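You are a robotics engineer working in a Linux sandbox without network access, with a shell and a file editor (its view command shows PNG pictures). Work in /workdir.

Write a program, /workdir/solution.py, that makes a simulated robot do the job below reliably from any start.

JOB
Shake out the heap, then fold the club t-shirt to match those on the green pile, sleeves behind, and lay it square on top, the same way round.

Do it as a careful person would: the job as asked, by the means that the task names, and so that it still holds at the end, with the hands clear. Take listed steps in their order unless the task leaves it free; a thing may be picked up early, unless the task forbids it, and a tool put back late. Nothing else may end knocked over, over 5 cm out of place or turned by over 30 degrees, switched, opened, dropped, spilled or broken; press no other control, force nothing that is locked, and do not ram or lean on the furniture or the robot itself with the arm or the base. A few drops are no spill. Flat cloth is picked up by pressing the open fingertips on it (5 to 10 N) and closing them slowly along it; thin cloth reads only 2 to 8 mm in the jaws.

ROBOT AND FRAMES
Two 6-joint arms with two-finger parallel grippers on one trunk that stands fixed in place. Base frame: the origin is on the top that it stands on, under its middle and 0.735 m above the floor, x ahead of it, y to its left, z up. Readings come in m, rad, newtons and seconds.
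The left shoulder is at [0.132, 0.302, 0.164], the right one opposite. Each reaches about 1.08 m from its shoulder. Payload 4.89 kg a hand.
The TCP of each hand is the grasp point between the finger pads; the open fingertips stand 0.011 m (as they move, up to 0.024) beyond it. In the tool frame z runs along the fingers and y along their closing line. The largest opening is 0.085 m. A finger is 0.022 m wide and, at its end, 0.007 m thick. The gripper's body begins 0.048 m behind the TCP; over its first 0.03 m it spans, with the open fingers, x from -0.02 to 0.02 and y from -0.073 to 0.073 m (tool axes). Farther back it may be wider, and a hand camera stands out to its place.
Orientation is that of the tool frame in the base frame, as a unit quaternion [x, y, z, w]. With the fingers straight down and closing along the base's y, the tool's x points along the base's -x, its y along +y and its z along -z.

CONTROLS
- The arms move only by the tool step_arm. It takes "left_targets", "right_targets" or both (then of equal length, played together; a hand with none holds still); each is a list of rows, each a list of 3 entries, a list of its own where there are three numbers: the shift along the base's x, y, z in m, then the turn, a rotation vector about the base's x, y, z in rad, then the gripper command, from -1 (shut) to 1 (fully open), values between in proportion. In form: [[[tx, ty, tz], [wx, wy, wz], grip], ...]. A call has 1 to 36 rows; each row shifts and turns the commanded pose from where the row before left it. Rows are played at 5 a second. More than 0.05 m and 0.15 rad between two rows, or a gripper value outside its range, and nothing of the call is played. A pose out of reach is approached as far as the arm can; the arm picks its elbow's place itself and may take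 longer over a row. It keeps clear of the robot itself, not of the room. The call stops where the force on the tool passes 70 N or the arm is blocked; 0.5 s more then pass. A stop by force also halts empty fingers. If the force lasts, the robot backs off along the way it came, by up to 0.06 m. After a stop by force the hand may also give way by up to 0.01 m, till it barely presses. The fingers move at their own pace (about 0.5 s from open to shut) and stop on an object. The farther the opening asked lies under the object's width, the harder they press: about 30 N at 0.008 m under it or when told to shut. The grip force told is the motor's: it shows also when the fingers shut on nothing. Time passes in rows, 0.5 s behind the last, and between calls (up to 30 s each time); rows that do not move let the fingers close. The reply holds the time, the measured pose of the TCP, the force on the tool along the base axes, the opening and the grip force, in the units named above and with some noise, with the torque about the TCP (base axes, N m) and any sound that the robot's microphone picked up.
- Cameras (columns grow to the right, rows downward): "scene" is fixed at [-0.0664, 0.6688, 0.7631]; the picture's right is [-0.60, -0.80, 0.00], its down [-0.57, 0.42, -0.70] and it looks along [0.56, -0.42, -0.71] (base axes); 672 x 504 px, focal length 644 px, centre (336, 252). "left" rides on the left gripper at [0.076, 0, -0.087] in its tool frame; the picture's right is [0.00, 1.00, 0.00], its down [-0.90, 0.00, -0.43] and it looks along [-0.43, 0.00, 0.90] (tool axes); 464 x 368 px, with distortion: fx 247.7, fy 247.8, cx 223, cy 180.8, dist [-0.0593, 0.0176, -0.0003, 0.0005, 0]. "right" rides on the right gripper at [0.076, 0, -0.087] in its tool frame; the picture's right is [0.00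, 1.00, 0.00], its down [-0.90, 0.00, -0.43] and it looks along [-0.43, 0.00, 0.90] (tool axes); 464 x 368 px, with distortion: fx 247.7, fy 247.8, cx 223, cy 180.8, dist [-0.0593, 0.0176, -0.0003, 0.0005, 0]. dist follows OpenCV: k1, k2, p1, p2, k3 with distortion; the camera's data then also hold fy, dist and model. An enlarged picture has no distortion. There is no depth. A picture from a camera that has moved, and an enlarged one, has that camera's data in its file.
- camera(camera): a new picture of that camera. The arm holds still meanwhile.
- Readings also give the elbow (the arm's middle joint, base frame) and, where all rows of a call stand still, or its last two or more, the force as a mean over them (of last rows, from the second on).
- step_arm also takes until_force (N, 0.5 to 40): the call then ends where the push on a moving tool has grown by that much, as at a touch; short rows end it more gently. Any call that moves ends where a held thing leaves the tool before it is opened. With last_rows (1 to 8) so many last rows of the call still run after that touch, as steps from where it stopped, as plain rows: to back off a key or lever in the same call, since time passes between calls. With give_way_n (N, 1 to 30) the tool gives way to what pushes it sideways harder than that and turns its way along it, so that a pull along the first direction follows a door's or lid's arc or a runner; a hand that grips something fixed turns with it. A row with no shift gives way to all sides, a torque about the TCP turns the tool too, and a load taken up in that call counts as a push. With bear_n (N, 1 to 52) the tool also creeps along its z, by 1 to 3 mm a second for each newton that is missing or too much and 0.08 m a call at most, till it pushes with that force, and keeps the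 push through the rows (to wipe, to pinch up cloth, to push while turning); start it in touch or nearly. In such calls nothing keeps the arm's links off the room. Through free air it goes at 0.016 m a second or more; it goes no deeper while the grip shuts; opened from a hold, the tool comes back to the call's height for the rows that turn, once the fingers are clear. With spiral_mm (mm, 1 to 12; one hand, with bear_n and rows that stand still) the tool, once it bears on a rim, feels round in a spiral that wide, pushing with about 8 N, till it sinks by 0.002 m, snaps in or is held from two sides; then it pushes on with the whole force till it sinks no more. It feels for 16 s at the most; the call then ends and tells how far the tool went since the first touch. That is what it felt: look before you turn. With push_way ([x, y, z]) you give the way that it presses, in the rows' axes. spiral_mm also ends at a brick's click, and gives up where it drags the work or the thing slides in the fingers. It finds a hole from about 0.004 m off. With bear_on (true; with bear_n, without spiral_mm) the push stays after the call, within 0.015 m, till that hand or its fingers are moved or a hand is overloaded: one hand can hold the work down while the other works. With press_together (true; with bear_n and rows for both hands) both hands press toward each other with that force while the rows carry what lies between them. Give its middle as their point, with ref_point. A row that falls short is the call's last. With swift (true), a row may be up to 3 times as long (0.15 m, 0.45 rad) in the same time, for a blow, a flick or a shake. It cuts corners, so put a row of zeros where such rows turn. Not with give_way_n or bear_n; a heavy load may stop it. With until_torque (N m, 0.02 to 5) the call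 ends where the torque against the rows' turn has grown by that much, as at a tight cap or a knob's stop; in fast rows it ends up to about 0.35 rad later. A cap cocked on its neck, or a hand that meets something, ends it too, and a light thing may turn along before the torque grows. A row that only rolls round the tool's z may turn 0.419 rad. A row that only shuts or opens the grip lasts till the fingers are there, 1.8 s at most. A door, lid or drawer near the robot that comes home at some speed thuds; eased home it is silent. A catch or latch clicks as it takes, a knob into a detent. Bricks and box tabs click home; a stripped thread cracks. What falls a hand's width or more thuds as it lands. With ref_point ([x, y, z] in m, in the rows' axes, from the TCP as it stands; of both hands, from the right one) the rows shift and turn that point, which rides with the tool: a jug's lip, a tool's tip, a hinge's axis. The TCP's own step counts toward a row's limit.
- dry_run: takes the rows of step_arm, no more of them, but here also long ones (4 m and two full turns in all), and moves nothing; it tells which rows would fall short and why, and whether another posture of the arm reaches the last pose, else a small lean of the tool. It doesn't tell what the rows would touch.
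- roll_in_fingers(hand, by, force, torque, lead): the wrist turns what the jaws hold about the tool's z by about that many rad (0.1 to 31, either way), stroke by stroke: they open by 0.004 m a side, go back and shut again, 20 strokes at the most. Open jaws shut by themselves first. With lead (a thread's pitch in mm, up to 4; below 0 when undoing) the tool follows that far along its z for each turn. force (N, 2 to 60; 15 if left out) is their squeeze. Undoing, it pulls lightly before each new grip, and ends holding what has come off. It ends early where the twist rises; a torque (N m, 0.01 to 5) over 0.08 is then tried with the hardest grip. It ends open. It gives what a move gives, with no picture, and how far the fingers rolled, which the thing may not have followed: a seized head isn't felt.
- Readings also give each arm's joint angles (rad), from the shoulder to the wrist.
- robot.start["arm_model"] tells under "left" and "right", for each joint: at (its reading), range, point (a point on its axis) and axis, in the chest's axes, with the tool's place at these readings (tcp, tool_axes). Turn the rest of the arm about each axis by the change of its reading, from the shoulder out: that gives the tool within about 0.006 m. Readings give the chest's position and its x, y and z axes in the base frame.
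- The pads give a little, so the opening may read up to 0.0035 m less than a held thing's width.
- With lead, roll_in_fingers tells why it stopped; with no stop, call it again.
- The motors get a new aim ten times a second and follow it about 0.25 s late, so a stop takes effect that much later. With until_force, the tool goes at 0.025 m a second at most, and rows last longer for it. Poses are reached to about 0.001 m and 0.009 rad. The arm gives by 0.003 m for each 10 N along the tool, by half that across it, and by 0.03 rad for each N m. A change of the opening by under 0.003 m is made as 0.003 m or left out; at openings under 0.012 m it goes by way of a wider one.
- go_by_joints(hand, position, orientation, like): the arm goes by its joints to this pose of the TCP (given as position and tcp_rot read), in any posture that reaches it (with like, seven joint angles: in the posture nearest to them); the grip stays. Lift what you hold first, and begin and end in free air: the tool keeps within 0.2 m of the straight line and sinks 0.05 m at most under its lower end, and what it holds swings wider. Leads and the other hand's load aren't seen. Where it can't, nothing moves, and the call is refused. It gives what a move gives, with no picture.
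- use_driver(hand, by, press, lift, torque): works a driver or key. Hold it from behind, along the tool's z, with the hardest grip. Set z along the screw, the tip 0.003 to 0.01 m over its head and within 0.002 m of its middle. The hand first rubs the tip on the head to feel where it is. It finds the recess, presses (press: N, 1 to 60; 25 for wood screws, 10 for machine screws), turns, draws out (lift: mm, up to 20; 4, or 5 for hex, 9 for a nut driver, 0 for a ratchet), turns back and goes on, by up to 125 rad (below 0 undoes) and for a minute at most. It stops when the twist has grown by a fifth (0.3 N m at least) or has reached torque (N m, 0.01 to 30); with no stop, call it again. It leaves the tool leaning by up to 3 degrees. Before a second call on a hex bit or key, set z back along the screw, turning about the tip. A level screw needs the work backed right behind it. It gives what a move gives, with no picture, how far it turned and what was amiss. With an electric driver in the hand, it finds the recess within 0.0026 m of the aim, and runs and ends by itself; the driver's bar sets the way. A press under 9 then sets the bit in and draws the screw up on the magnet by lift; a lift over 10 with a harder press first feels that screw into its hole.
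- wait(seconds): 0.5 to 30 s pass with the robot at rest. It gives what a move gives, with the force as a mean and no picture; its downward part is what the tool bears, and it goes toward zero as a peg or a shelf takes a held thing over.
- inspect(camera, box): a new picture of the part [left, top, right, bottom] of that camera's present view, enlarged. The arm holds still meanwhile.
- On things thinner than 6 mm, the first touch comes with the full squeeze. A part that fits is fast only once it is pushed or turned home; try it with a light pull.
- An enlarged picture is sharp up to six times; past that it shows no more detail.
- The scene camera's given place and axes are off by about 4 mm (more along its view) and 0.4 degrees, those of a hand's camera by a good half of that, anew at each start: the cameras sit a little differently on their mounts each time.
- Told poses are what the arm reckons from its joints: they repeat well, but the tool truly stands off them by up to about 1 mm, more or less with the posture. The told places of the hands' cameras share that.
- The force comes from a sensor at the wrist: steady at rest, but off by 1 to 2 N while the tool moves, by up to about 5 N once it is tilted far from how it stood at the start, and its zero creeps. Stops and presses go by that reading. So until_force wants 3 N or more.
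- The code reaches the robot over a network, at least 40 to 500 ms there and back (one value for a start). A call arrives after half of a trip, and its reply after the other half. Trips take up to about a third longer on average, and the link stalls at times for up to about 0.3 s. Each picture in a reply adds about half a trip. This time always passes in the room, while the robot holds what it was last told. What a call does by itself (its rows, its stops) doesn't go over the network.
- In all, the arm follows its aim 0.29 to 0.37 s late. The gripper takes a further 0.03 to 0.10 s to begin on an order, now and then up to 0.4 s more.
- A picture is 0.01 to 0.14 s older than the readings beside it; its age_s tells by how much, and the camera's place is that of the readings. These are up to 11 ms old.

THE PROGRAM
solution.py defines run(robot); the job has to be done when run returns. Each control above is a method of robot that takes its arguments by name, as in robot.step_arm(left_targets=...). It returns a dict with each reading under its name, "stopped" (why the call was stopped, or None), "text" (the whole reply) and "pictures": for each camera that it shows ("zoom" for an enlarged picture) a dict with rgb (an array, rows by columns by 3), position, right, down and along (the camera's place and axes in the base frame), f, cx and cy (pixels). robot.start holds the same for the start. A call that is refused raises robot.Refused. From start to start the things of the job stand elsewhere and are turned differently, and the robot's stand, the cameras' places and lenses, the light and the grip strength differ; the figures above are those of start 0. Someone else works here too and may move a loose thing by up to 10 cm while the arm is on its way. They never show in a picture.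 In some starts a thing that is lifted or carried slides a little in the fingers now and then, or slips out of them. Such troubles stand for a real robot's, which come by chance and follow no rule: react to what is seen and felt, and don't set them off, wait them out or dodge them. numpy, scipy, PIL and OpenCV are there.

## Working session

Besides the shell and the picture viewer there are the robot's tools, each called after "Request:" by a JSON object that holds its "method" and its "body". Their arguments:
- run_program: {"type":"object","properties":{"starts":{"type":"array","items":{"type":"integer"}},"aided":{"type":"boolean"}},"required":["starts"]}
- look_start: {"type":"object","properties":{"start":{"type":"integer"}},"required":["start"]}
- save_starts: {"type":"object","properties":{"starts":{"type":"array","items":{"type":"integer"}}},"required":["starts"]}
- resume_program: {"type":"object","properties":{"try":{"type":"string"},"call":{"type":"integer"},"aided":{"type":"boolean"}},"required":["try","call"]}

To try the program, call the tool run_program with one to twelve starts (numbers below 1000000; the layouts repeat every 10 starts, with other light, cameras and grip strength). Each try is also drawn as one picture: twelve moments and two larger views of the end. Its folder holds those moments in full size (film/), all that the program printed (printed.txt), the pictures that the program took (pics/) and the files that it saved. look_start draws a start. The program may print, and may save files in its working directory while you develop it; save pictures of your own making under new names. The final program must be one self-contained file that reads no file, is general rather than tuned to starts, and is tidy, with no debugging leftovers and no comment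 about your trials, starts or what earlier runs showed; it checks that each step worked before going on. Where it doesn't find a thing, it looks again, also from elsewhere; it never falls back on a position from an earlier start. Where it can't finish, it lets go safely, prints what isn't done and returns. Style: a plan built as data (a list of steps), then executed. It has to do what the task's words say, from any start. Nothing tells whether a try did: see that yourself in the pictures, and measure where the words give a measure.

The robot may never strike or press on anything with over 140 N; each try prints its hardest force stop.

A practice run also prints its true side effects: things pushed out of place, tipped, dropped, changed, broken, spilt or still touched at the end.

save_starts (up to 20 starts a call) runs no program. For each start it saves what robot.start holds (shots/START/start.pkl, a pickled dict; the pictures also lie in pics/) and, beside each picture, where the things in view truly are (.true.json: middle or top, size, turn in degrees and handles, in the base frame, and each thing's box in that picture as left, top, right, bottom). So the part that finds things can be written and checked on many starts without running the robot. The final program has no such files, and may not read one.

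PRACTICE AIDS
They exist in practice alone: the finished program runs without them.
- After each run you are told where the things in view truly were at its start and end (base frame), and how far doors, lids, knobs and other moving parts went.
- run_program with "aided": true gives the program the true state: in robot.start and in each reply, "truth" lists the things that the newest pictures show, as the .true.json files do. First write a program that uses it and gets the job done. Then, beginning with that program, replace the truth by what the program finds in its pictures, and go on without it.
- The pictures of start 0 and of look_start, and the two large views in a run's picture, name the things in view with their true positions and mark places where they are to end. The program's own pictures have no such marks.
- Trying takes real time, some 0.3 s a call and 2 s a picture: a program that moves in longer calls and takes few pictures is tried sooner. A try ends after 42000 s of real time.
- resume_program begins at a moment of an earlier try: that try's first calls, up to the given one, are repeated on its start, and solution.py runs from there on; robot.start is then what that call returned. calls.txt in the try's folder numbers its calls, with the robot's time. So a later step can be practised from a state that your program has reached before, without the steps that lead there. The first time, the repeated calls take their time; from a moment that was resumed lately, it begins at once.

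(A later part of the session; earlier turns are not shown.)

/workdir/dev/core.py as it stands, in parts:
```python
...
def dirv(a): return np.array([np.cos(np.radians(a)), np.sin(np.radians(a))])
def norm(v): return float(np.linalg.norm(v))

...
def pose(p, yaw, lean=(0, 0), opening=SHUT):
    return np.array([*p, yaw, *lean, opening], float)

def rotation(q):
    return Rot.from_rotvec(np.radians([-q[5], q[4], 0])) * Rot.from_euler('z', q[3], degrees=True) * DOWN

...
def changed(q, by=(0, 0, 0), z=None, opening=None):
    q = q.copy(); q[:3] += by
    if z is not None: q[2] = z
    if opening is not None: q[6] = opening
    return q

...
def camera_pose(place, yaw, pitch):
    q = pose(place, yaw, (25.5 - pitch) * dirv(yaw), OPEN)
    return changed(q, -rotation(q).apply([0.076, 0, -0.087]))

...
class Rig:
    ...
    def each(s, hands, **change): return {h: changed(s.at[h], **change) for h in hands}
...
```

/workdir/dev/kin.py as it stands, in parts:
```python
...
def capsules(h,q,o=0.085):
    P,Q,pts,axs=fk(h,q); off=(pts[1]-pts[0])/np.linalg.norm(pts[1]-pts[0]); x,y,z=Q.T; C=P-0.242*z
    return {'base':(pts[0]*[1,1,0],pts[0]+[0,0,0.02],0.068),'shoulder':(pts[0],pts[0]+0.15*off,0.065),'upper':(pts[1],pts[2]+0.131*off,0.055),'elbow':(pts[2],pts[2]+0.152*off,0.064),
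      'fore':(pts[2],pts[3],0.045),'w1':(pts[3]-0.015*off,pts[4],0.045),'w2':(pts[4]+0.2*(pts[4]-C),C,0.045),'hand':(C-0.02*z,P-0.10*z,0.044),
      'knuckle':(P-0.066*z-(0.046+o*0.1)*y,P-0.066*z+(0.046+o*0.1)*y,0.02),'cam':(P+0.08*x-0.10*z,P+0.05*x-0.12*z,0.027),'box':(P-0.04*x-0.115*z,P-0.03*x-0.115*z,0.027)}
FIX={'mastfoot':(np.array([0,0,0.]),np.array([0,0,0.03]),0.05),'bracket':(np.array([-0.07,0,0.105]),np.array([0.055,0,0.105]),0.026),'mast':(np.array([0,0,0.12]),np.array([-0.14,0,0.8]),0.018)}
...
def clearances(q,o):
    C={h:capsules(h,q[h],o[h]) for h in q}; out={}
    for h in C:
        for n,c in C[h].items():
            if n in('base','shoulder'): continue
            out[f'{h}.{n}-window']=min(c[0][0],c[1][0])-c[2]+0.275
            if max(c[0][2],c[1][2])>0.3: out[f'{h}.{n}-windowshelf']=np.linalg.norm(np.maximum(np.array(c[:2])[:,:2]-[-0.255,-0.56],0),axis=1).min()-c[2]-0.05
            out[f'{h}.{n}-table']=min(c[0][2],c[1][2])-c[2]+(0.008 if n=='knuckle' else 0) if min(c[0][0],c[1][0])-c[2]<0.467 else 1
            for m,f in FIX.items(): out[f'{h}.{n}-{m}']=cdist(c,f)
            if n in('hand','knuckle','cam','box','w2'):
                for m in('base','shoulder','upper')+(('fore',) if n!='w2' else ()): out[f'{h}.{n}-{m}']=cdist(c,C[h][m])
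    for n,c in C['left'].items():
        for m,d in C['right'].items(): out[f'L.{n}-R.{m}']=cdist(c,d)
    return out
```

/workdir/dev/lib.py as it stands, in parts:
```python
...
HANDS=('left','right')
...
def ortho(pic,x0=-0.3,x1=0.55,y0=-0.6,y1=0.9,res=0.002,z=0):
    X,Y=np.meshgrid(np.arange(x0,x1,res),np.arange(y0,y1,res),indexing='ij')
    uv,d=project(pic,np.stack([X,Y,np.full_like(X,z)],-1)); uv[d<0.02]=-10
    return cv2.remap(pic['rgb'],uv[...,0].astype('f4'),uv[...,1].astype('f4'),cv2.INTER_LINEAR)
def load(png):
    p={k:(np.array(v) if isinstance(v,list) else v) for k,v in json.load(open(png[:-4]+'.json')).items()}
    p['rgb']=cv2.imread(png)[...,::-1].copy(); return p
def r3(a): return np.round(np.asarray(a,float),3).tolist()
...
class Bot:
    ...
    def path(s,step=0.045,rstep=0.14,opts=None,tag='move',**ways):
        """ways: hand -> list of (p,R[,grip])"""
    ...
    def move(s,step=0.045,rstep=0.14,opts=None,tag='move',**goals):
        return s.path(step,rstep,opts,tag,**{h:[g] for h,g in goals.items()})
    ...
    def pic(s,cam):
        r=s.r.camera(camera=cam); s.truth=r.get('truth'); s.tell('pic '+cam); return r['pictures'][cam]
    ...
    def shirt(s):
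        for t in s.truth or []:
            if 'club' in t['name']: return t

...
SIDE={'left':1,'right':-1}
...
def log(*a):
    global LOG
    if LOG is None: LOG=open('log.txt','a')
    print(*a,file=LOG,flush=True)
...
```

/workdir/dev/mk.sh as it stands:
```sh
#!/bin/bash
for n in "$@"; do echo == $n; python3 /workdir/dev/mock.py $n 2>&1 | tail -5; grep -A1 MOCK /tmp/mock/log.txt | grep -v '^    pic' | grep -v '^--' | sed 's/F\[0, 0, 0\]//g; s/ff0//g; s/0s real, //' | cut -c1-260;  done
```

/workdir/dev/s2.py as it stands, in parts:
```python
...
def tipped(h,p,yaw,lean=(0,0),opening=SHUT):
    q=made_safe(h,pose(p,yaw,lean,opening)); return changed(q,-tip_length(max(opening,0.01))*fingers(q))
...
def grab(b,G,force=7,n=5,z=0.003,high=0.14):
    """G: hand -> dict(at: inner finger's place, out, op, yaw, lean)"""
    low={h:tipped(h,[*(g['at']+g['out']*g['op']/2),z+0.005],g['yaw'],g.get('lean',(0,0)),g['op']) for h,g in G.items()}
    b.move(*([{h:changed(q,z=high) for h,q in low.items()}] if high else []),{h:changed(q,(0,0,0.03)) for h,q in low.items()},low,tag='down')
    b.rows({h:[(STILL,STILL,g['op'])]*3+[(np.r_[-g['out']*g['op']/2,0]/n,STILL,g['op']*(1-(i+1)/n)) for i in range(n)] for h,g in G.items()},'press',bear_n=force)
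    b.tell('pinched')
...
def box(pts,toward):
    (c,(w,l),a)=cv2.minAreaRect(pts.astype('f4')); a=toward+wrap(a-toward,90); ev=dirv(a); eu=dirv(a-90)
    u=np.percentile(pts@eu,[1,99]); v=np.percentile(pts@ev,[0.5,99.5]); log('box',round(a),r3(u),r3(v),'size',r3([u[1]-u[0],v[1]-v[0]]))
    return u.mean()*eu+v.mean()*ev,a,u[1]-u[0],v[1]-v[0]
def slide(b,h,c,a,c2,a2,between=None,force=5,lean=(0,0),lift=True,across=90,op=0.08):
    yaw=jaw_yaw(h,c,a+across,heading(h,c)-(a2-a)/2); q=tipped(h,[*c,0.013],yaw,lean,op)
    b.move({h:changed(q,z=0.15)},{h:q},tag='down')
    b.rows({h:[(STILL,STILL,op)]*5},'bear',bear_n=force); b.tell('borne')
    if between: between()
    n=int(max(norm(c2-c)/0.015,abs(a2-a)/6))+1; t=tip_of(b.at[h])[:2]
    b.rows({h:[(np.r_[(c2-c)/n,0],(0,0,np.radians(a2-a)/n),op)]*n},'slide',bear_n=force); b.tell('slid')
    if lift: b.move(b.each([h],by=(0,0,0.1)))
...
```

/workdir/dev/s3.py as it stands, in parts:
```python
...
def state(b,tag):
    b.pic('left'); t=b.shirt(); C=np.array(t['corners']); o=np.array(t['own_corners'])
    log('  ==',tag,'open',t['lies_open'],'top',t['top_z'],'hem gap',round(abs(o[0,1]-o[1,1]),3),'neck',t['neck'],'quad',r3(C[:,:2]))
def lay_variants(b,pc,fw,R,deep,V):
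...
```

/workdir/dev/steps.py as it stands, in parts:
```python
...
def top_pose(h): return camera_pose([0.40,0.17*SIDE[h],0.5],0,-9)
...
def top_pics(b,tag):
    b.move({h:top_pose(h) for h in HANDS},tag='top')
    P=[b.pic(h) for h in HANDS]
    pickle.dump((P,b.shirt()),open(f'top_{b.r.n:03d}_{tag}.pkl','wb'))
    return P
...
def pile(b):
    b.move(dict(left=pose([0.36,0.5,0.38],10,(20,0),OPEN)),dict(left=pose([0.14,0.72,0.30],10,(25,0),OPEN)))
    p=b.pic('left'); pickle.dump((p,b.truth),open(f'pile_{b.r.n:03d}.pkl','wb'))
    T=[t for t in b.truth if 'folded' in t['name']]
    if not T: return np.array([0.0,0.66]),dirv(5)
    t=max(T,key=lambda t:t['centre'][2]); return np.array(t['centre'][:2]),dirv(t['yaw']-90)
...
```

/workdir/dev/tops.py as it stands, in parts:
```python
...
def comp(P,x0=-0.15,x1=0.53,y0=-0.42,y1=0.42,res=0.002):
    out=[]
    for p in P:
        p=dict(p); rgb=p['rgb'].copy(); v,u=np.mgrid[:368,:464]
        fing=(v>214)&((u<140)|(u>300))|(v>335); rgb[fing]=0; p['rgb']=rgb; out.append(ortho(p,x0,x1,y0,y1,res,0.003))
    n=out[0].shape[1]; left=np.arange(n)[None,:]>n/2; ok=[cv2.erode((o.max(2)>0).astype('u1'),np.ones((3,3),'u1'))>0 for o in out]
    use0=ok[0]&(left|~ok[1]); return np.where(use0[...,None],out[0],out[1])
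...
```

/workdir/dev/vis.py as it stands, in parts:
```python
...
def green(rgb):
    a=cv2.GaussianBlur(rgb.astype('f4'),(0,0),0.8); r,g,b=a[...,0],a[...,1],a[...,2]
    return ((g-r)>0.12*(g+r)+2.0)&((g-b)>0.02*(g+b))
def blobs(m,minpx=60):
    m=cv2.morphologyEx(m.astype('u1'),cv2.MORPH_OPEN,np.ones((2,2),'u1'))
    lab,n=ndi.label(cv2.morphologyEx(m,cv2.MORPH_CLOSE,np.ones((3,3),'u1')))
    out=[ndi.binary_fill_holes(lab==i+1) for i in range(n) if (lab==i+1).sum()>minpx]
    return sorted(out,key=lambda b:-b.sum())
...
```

View /workdir/m.png

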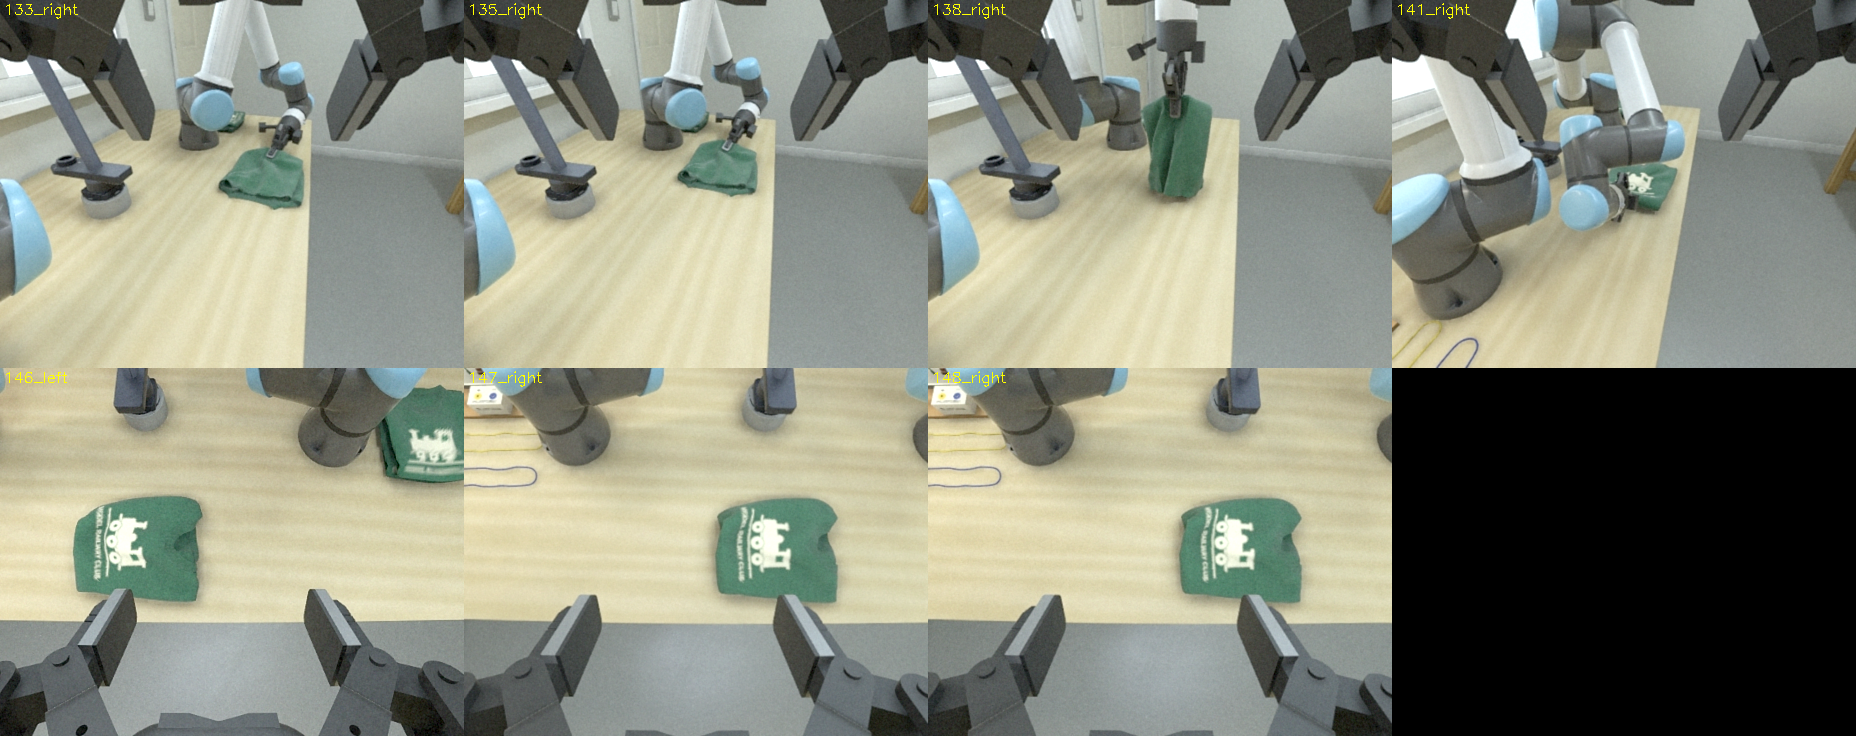

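```bash
cd /workdir
python3 - <<'E'
s=open('dev/kin.py').read()
s=s.replace("'knuckle':(P-0.055*z-(0.03+o*0.3)*y,P-0.055*z+(0.03+o*0.3)*y,0.02)","'knuckle':(P-0.066*z-(0.046+o*0.1)*y,P-0.066*z+(0.046+o*0.1)*y,0.02)").replace("+(0.012 if n=='knuckle' else 0)","+(0.008 if n=='knuckle' else 0)")
open('dev/kin.py','w').write(s)
E
python3 - <<'E'
import sys,pickle,glob; sys.path.insert(0,'/workdir/dev')
from lib import *
P,t=pickle.load(open(glob.glob('/workdir/runs/019_start0/top_*')[0],'rb'))
a=ortho(P[0],0.17,0.47,-0.15,0.17,0.0006,0.025)
b=load('/workdir/runs/019_start0/pics/138_right.png')['rgb'][::-1,::-1][60:220,170:310]
b=cv2.resize(b,(440,a.shape[0]),interpolation=cv2.INTER_CUBIC)
im=np.hstack([a,b])[...,::-1]; cv2.imwrite('/workdir/m.png',np.clip(255*(im/170.)**0.7,0,255).astype('u1'))
E
```

```text
(no output)
```

View /workdir/m.png

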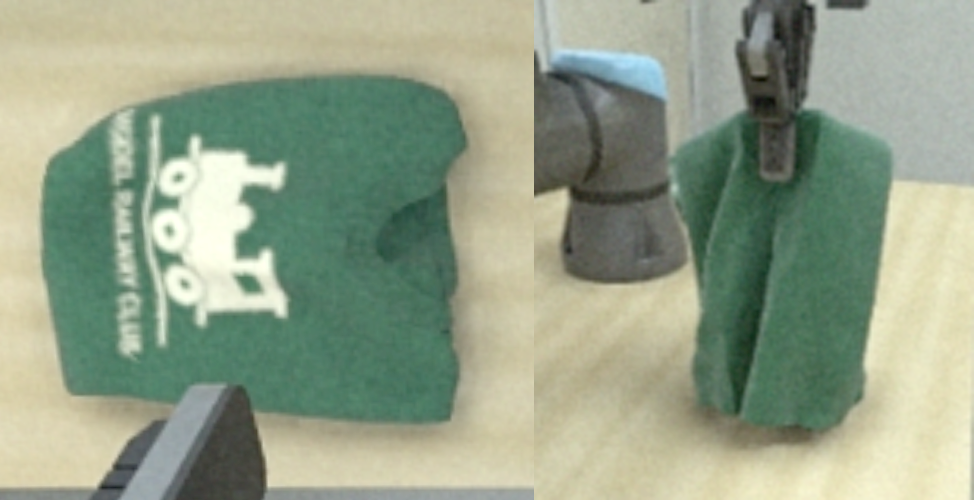

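```bash
cd /workdir
cat > dev/s4.py <<'E'
from s3 import *
def pile_truth(b):
    T=sorted([t for t in b.truth if 'folded' in t['name']],key=lambda t:-t['centre'][2]); log('   pile',[(t['centre'],t['yaw']) for t in T])
    return (np.array(T[0]['centre'][:2]),T[0]['yaw']-90) if T else None
def push(b,c,a,c2,a2,face,lean=0,yaw0=None,gap=0.018):
    """face: direction of the push relative to the pile's front"""
    half=0.122 if face%180==0 else 0.1075; half+=0.011
    def at(c,a,back=0,z=0.006):
        d=dirv(a+face); return tipped('left',[*(c-(half+back)*d),z+0.011*np.sin(np.radians(lean))],yaw0+a,-lean*d,OPEN)
    way=[at(c+(c2-c)*t,a+(a2-a)*t) for t in np.linspace(0,1,5)]
    b.move(dict(left=at(c,a,gap,0.14)),dict(left=at(c,a,gap,0.03)),tag='behind')
    b.move(dict(left=at(c,a,gap)),*[dict(left=q) for q in way],step=0.02,tag='push')
    b.move(dict(left=at(c2,a2,0.015)),dict(left=at(c2,a2,0.025,0.14)),tag='off')
def pile_view(b,c):
    b.move(dict(left=camera_pose([c[0]+0.10,c[1]+0.02,0.42],0,-9) if c[0]>0.2 else pose([0.14,0.72,0.30],10,(25,0),OPEN))); p=b.pic('left'); pickle.dump((p,b.truth),open(f'pile_{b.r.n:03d}.pkl','wb'))
    return pile_truth(b)
def st(b,tag):
    t=b.shirt()
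    if t: o=np.array(t['own_corners']); log('  ==',tag,'open',t['lies_open'],'top',t['top_z'],'hem gap',round(norm(o[0]-o[1]),3),'neck',t['neck'],'quad',r3(np.array(t['corners'])[:,:2]))
def two_carry(b,c,a,l,pc,pa,m=0.04,s=0.072,apart=9):
    ev=dirv(a); eu=dirv(a+90); e=c-l/2*ev
    G={h:dict(at=e+m*ev+SIDE[h]*s*eu,out=-ev,op=m+0.012,lean=apart*SIDE[h]*eu,yaw=a-90*SIDE[h]) for h in HANDS}
    grab(b,G,z=0.008)
    def P(c,a,v,z,ln):
        return {h:tipped(h,[*(c+v*dirv(a)+SIDE[h]*s*dirv(a+90)),z],a-90*SIDE[h],ln*dirv(a)+apart*SIDE[h]*dirv(a+90)) for h in HANDS}
    R=l-m+0.005; T=0.041
    b.move(P(e,a,m,0.03,0),P(e,a,m+0.025,0.10,0),P(e,a,m+0.07,0.17,0),P(e,a,m+0.11,R+0.02,0),P(e,a,m+0.10,R+T+0.04,0),step=0.03,tag='lift'); b.pic('left'); st(b,'hung')
    b.move(P(pc,pa,-0.12,R+T+0.04,0),step=0.03,tag='carry'); b.pic('scene'); st(b,'behind')
    b.move(*[P(pc,pa,v,T+h,ln) for v,h,ln in ((-0.125,R+0.01,0),(-0.105,R-0.015,8),(-0.055,R-0.05,22),(0.0,R-0.10,40),(0.06,0.045,58),(0.122-m+0.005,0.012,68))],step=0.025,tag='lay'); b.pic('left'); st(b,'laid')
    o=b.each(HANDS,by=(0,0,0.011),opening=0.03); fw=np.r_[dirv(pa),0]
    b.move(o,o,o,{h:changed(q,0.05*fw) for h,q in o.items()},{h:changed(q,0.05*fw+(0,0.03*SIDE[h],0.11)) for h,q in o.items()},tag='letgo',step=0.02)
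E
cat > solution.py <<'E'
import sys; sys.path.insert(0,'/workdir/dev')
from s4 import *
def run(robot):
    b=Rig(robot); MOCK=os.environ.get('START')
    if MOCK: b.move({h:top_pose(h) for h in HANDS})
    slide(b,'right',np.array([0.20,-0.118]),-97.0,np.array([0.325,-0.15]),5); b.move(dict(right=changed(top_pose('right'),(0,-0.1,0))))
    b.move(dict(left=pose([0.36,0.5,0.38],10,(20,0),OPEN)))
    home,ha=pile_view(b,[0,0]) or (np.array([0.057,0.632]),2)
    mid=np.array([0.32,home[1]]); stage=np.array([0.32,0.13])
    push(b,home,ha,mid,0,0,yaw0=180); c,a=pile_view(b,mid) or (mid,0)
    push(b,c,a,stage,0,-90,yaw0=-90); P=top_pics(b,'staged'); pc,pa=pile_truth(b) or (stage,0)
    if MOCK: c,a,w,l=np.array([0.325,-0.15]),0,0.21,0.24
    else:
        m=green(comp(P)); m[:,int((0.42-0.005)/0.002):]=0; c,a,w,l=box(np.argwhere(blobs(m)[0])*0.002+[-0.15,-0.42],0)
    two_carry(b,c,a,l,pc,pa); top_pics(b,'placed'); st(b,'placed'); pc,pa=pile_truth(b) or (stage,0)
    b.move(dict(right=changed(top_pose('right'),(0,-0.15,0))))
    push(b,pc,pa,mid,0,90,lean=30,yaw0=-90); c,a=pile_view(b,mid) or (mid,0); st(b,'mid')
    push(b,c,a,home,ha,180,lean=30,yaw0=0); pile_view(b,[0,0]); st(b,'home')
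    b.move(dict(left=pose([0.28,0.68,0.16],15,(50,0),OPEN))); b.pic('left')
    print('real',round(time.time()-b.t0),'calls',b.r.n)
E
sed -i 's/def load(png)/def load(png)/' dev/lib.py; bash dev/mk.sh 0
```

```text
== 0
real 5 calls 45
   MOCK near {'left.w2-upper': 0.016, 'left.w2-shoulder': 0.022}
[c11 1s 31.6] push  l:[.187,.632,.016][180,0,1] F[0,0,0] o.085
   MOCK near {'left.w2-upper': 0.019}
[c12 1s 33.2] off  l:[.162,.633,.15][180,2,3] F[0,0,0] o.085
   MOCK near {'left.w2-upper': 0.023}
[c16 2s 50.0] push  l:[.32,.249,.016][-90,0,0] F[0,0,0] o.085
   MOCK near {'left.w2-shoulder': 0.02, 'left.w2-upper': 0.019}
[c35 4s 94.0] push  l:[.321,.509,.02][-90,3,-29] F[0,0,0] o.085
   MOCK near {'left.w2-shoulder': 0.022, 'left.w2-upper': 0.02}
[c36 4s 95.6] off  l:[.32,.484,.154][-90,3,-29] F[0,0,0] o.085
```

```bash
cd /workdir; python3 - <<'E'
s=open('dev/s4.py').read()
s=s.replace("d=dirv(a+face); return tipped('left',[*(c-(half+back)*d),z+0.011*np.sin(np.radians(lean))],yaw0+a,-lean*d,OPEN)","d=dirv(a+face); q=tipped('left',[*(c-(half+back)*d),z],yaw0+a,-lean*d,OPEN); R=rotation(q)\n        return changed(q,(0,0,0.011*abs(R.apply([1,0,0])[2])+0.05*abs(R.apply([0,1,0])[2])))")
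s=s.replace("    way=[at(c+(c2-c)*t,a+(a2-a)*t) for t in np.linspace(0,1,5)]","    FREE[0]=-6; way=[at(c+(c2-c)*t,a+(a2-a)*t) for t in np.linspace(0,1,9)]").replace("0.14)),tag='off')","0.14)),tag='off'); FREE[0]=0")
open('dev/s4.py','w').write(s)
E
sed -i 's/mid=np.array(\[0.32,home\[1\]\]); stage=np.array(\[0.32,0.13\])/mid=np.array([0.335,home[1]]); stage=np.array([0.33,0.13])/' solution.py; bash dev/mk.sh 0;  grep -v pic /tmp/mock/log.txt | grep '^\[' | cut -c1-170 | sed 's/F\[0,0,0\]//g'
```

```text
== 0
real 5 calls 45
[c1 0s 2.4] move  l:[.413,.17,.385][0,35,0]  o.085 r:[.413,-.17,.385][0,35,0]  o.085
[c2 0s 6.4] down  r:[.2,-.118,.025][-97,0,0]  o.08
[c3 0s 8.2] bear  r:[.2,-.118,.025][-97,0,0]  o.08
[c4 0s 12.6] slide  r:[.325,-.15,.025][5,0,0]  o.08
[c5 0s 14.0] move  r:[.325,-.15,.125][5,0,0]  o.08
[c6 0s 16.2] move  r:[.413,-.27,.385][0,34,0]  o.085
[c7 1s 18.6] move  l:[.36,.5,.38][10,20,0]  o.085
[c8 1s 20.8] move  l:[.14,.72,.3][10,25,0]  o.085
[c10 1s 27.0] behind  l:[-.094,.627,.043][182,-2,3]  o.085
[c11 1s 31.6] push  l:[.202,.633,.02][180,3,4]  o.085
[c12 1s 33.2] off  l:[.178,.633,.157][180,4,7]  o.085
[c13 1s 38.6] move  l:[.448,.652,.305][0,35,0]  o.085
[c15 1s 43.0] behind  l:[.335,.768,.04][-90,0,0]  o.085
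[c16 2s 50.8] push  l:[.33,.249,.016][-90,0,0]  o.085
[c17 2s 52.4] off  l:[.33,.274,.15][-90,0,0]  o.085
[c18 2s 55.8] top  l:[.413,.17,.385][0,34,0]  o.085 r:[.413,-.17,.385][0,35,0]  o.085
[c21 2s 60.8] down  l:[.219,-.075,.033][-90,0,9]  o.052 r:[.22,-.224,.033][90,4,-4]  o.052
[c22 2s 63.2] press  l:[.245,-.075,.033][-90,0,9]  o.004 r:[.246,-.224,.033][90,4,-4]  o.004
[c23 3s 66.6] lift  l:[.345,-.074,.31][-90,0,9]  o.004 r:[.345,-.226,.31][90,0,-9]  o.004
[c25 3s 70.0] carry  l:[.216,.204,.309][-90,15,5]  o.004 r:[.21,.054,.31][90,0,-9]  o.004
[c27 3s 74.6] lay  l:[.439,.205,.062][-90,68,9]  o.004 r:[.439,.055,.062][90,68,-9]  o.004
[c29 3s 78.2] letgo  l:[.489,.235,.183][-90,68,9]  o.03 r:[.489,.025,.183][90,68,-9]  o.03
[c30 4s 81.6] top  l:[.413,.17,.385][0,34,0]  o.085 r:[.413,-.17,.385][0,34,0]  o.085
[c33 4s 84.0] move  r:[.413,-.32,.385][0,34,0]  o.085
[c34 4s 87.8] behind  l:[.33,-.011,.044][-90,0,-30]  o.085
[c35 4s 95.6] push  l:[.336,.509,.024][-90,5,-28]  o.085
[c36 4s 97.2] off  l:[.336,.484,.158][-90,4,-29]  o.085
[c37 4s 100.4] move  l:[.448,.652,.305][0,34,0]  o.085
[c39 4s 103.0] behind  l:[.491,.632,.044][0,30,0]  o.085
[c40 5s 107.6] push  l:[.195,.637,.02][2,30,1]  o.085
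[c41 5s 109.2] off  l:[.22,.638,.154][2,30,1]  o.085
[c42 5s 111.0] move  l:[.14,.72,.3][10,25,0]  o.085
[c44 5s 113.2] move  l:[.28,.68,.16][15,50,0]  o.085
```

```bash
cd /workdir && cat solution.py && cat dev/s4.py
```

```text
import sys; sys.path.insert(0,'/workdir/dev')
from s4 import *
def run(robot):
    b=Rig(robot); MOCK=os.environ.get('START')
    if MOCK: b.move({h:top_pose(h) for h in HANDS})
    slide(b,'right',np.array([0.20,-0.118]),-97.0,np.array([0.325,-0.15]),5); b.move(dict(right=changed(top_pose('right'),(0,-0.1,0))))
    b.move(dict(left=pose([0.36,0.5,0.38],10,(20,0),OPEN)))
    home,ha=pile_view(b,[0,0]) or (np.array([0.057,0.632]),2)
    mid=np.array([0.335,home[1]]); stage=np.array([0.33,0.13])
    push(b,home,ha,mid,0,0,yaw0=180); c,a=pile_view(b,mid) or (mid,0)
    push(b,c,a,stage,0,-90,yaw0=-90); P=top_pics(b,'staged'); pc,pa=pile_truth(b) or (stage,0)
    if MOCK: c,a,w,l=np.array([0.325,-0.15]),0,0.21,0.24
    else:
        m=green(comp(P)); m[:,int((0.42-0.005)/0.002):]=0; c,a,w,l=box(np.argwhere(blobs(m)[0])*0.002+[-0.15,-0.42],0)
    two_carry(b,c,a,l,pc,pa); top_pics(b,'placed'); st(b,'placed'); pc,pa=pile_truth(b) or (stage,0)
    b.move(dict(right=changed(top_pose('right'),(0,-0.15,0))))
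    push(b,pc,pa,mid,0,90,lean=30,yaw0=-90); c,a=pile_view(b,mid) or (mid,0); st(b,'mid')
    push(b,c,a,home,ha,180,lean=30,yaw0=0); pile_view(b,[0,0]); st(b,'home')
    b.move(dict(left=pose([0.28,0.68,0.16],15,(50,0),OPEN))); b.pic('left')
    print('real',round(time.time()-b.t0),'calls',b.r.n)
from s3 import *
def pile_truth(b):
    T=sorted([t for t in b.truth if 'folded' in t['name']],key=lambda t:-t['centre'][2]); log('   pile',[(t['centre'],t['yaw']) for t in T])
    return (np.array(T[0]['centre'][:2]),T[0]['yaw']-90) if T else None
def push(b,c,a,c2,a2,face,lean=0,yaw0=None,gap=0.018):
    """face: direction of the push relative to the pile's front"""
    half=0.122 if face%180==0 else 0.1075; half+=0.011
    def at(c,a,back=0,z=0.006):
        d=dirv(a+face); q=tipped('left',[*(c-(half+back)*d),z],yaw0+a,-lean*d,OPEN); R=rotation(q)
        return changed(q,(0,0,0.011*abs(R.apply([1,0,0])[2])+0.05*abs(R.apply([0,1,0])[2])))
    FREE[0]=-6; way=[at(c+(c2-c)*t,a+(a2-a)*t) for t in np.linspace(0,1,9)]
    b.move(dict(left=at(c,a,gap,0.14)),dict(left=at(c,a,gap,0.03)),tag='behind')
    b.move(dict(left=at(c,a,gap)),*[dict(left=q) for q in way],step=0.02,tag='push')
    b.move(dict(left=at(c2,a2,0.015)),dict(left=at(c2,a2,0.025,0.14)),tag='off'); FREE[0]=0
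def pile_view(b,c):
    b.move(dict(left=camera_pose([c[0]+0.10,c[1]+0.02,0.42],0,-9) if c[0]>0.2 else pose([0.14,0.72,0.30],10,(25,0),OPEN))); p=b.pic('left'); pickle.dump((p,b.truth),open(f'pile_{b.r.n:03d}.pkl','wb'))
    return pile_truth(b)
def st(b,tag):
    t=b.shirt()
    if t: o=np.array(t['own_corners']); log('  ==',tag,'open',t['lies_open'],'top',t['top_z'],'hem gap',round(norm(o[0]-o[1]),3),'neck',t['neck'],'quad',r3(np.array(t['corners'])[:,:2]))
def two_carry(b,c,a,l,pc,pa,m=0.04,s=0.072,apart=9):
    ev=dirv(a); eu=dirv(a+90); e=c-l/2*ev
    G={h:dict(at=e+m*ev+SIDE[h]*s*eu,out=-ev,op=m+0.012,lean=apart*SIDE[h]*eu,yaw=a-90*SIDE[h]) for h in HANDS}
    grab(b,G,z=0.008)
    def P(c,a,v,z,ln):
        return {h:tipped(h,[*(c+v*dirv(a)+SIDE[h]*s*dirv(a+90)),z],a-90*SIDE[h],ln*dirv(a)+apart*SIDE[h]*dirv(a+90)) for h in HANDS}
    R=l-m+0.005; T=0.041
    b.move(P(e,a,m,0.03,0),P(e,a,m+0.025,0.10,0),P(e,a,m+0.07,0.17,0),P(e,a,m+0.11,R+0.02,0),P(e,a,m+0.10,R+T+0.04,0),step=0.03,tag='lift'); b.pic('left'); st(b,'hung')
    b.move(P(pc,pa,-0.12,R+T+0.04,0),step=0.03,tag='carry'); b.pic('scene'); st(b,'behind')
    b.move(*[P(pc,pa,v,T+h,ln) for v,h,ln in ((-0.125,R+0.01,0),(-0.105,R-0.015,8),(-0.055,R-0.05,22),(0.0,R-0.10,40),(0.06,0.045,58),(0.122-m+0.005,0.012,68))],step=0.025,tag='lay'); b.pic('left'); st(b,'laid')
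    o=b.each(HANDS,by=(0,0,0.011),opening=0.03); fw=np.r_[dirv(pa),0]
    b.move(o,o,o,{h:changed(q,0.05*fw) for h,q in o.items()},{h:changed(q,0.05*fw+(0,0.03*SIDE[h],0.11)) for h,q in o.items()},tag='letgo',step=0.02)
```

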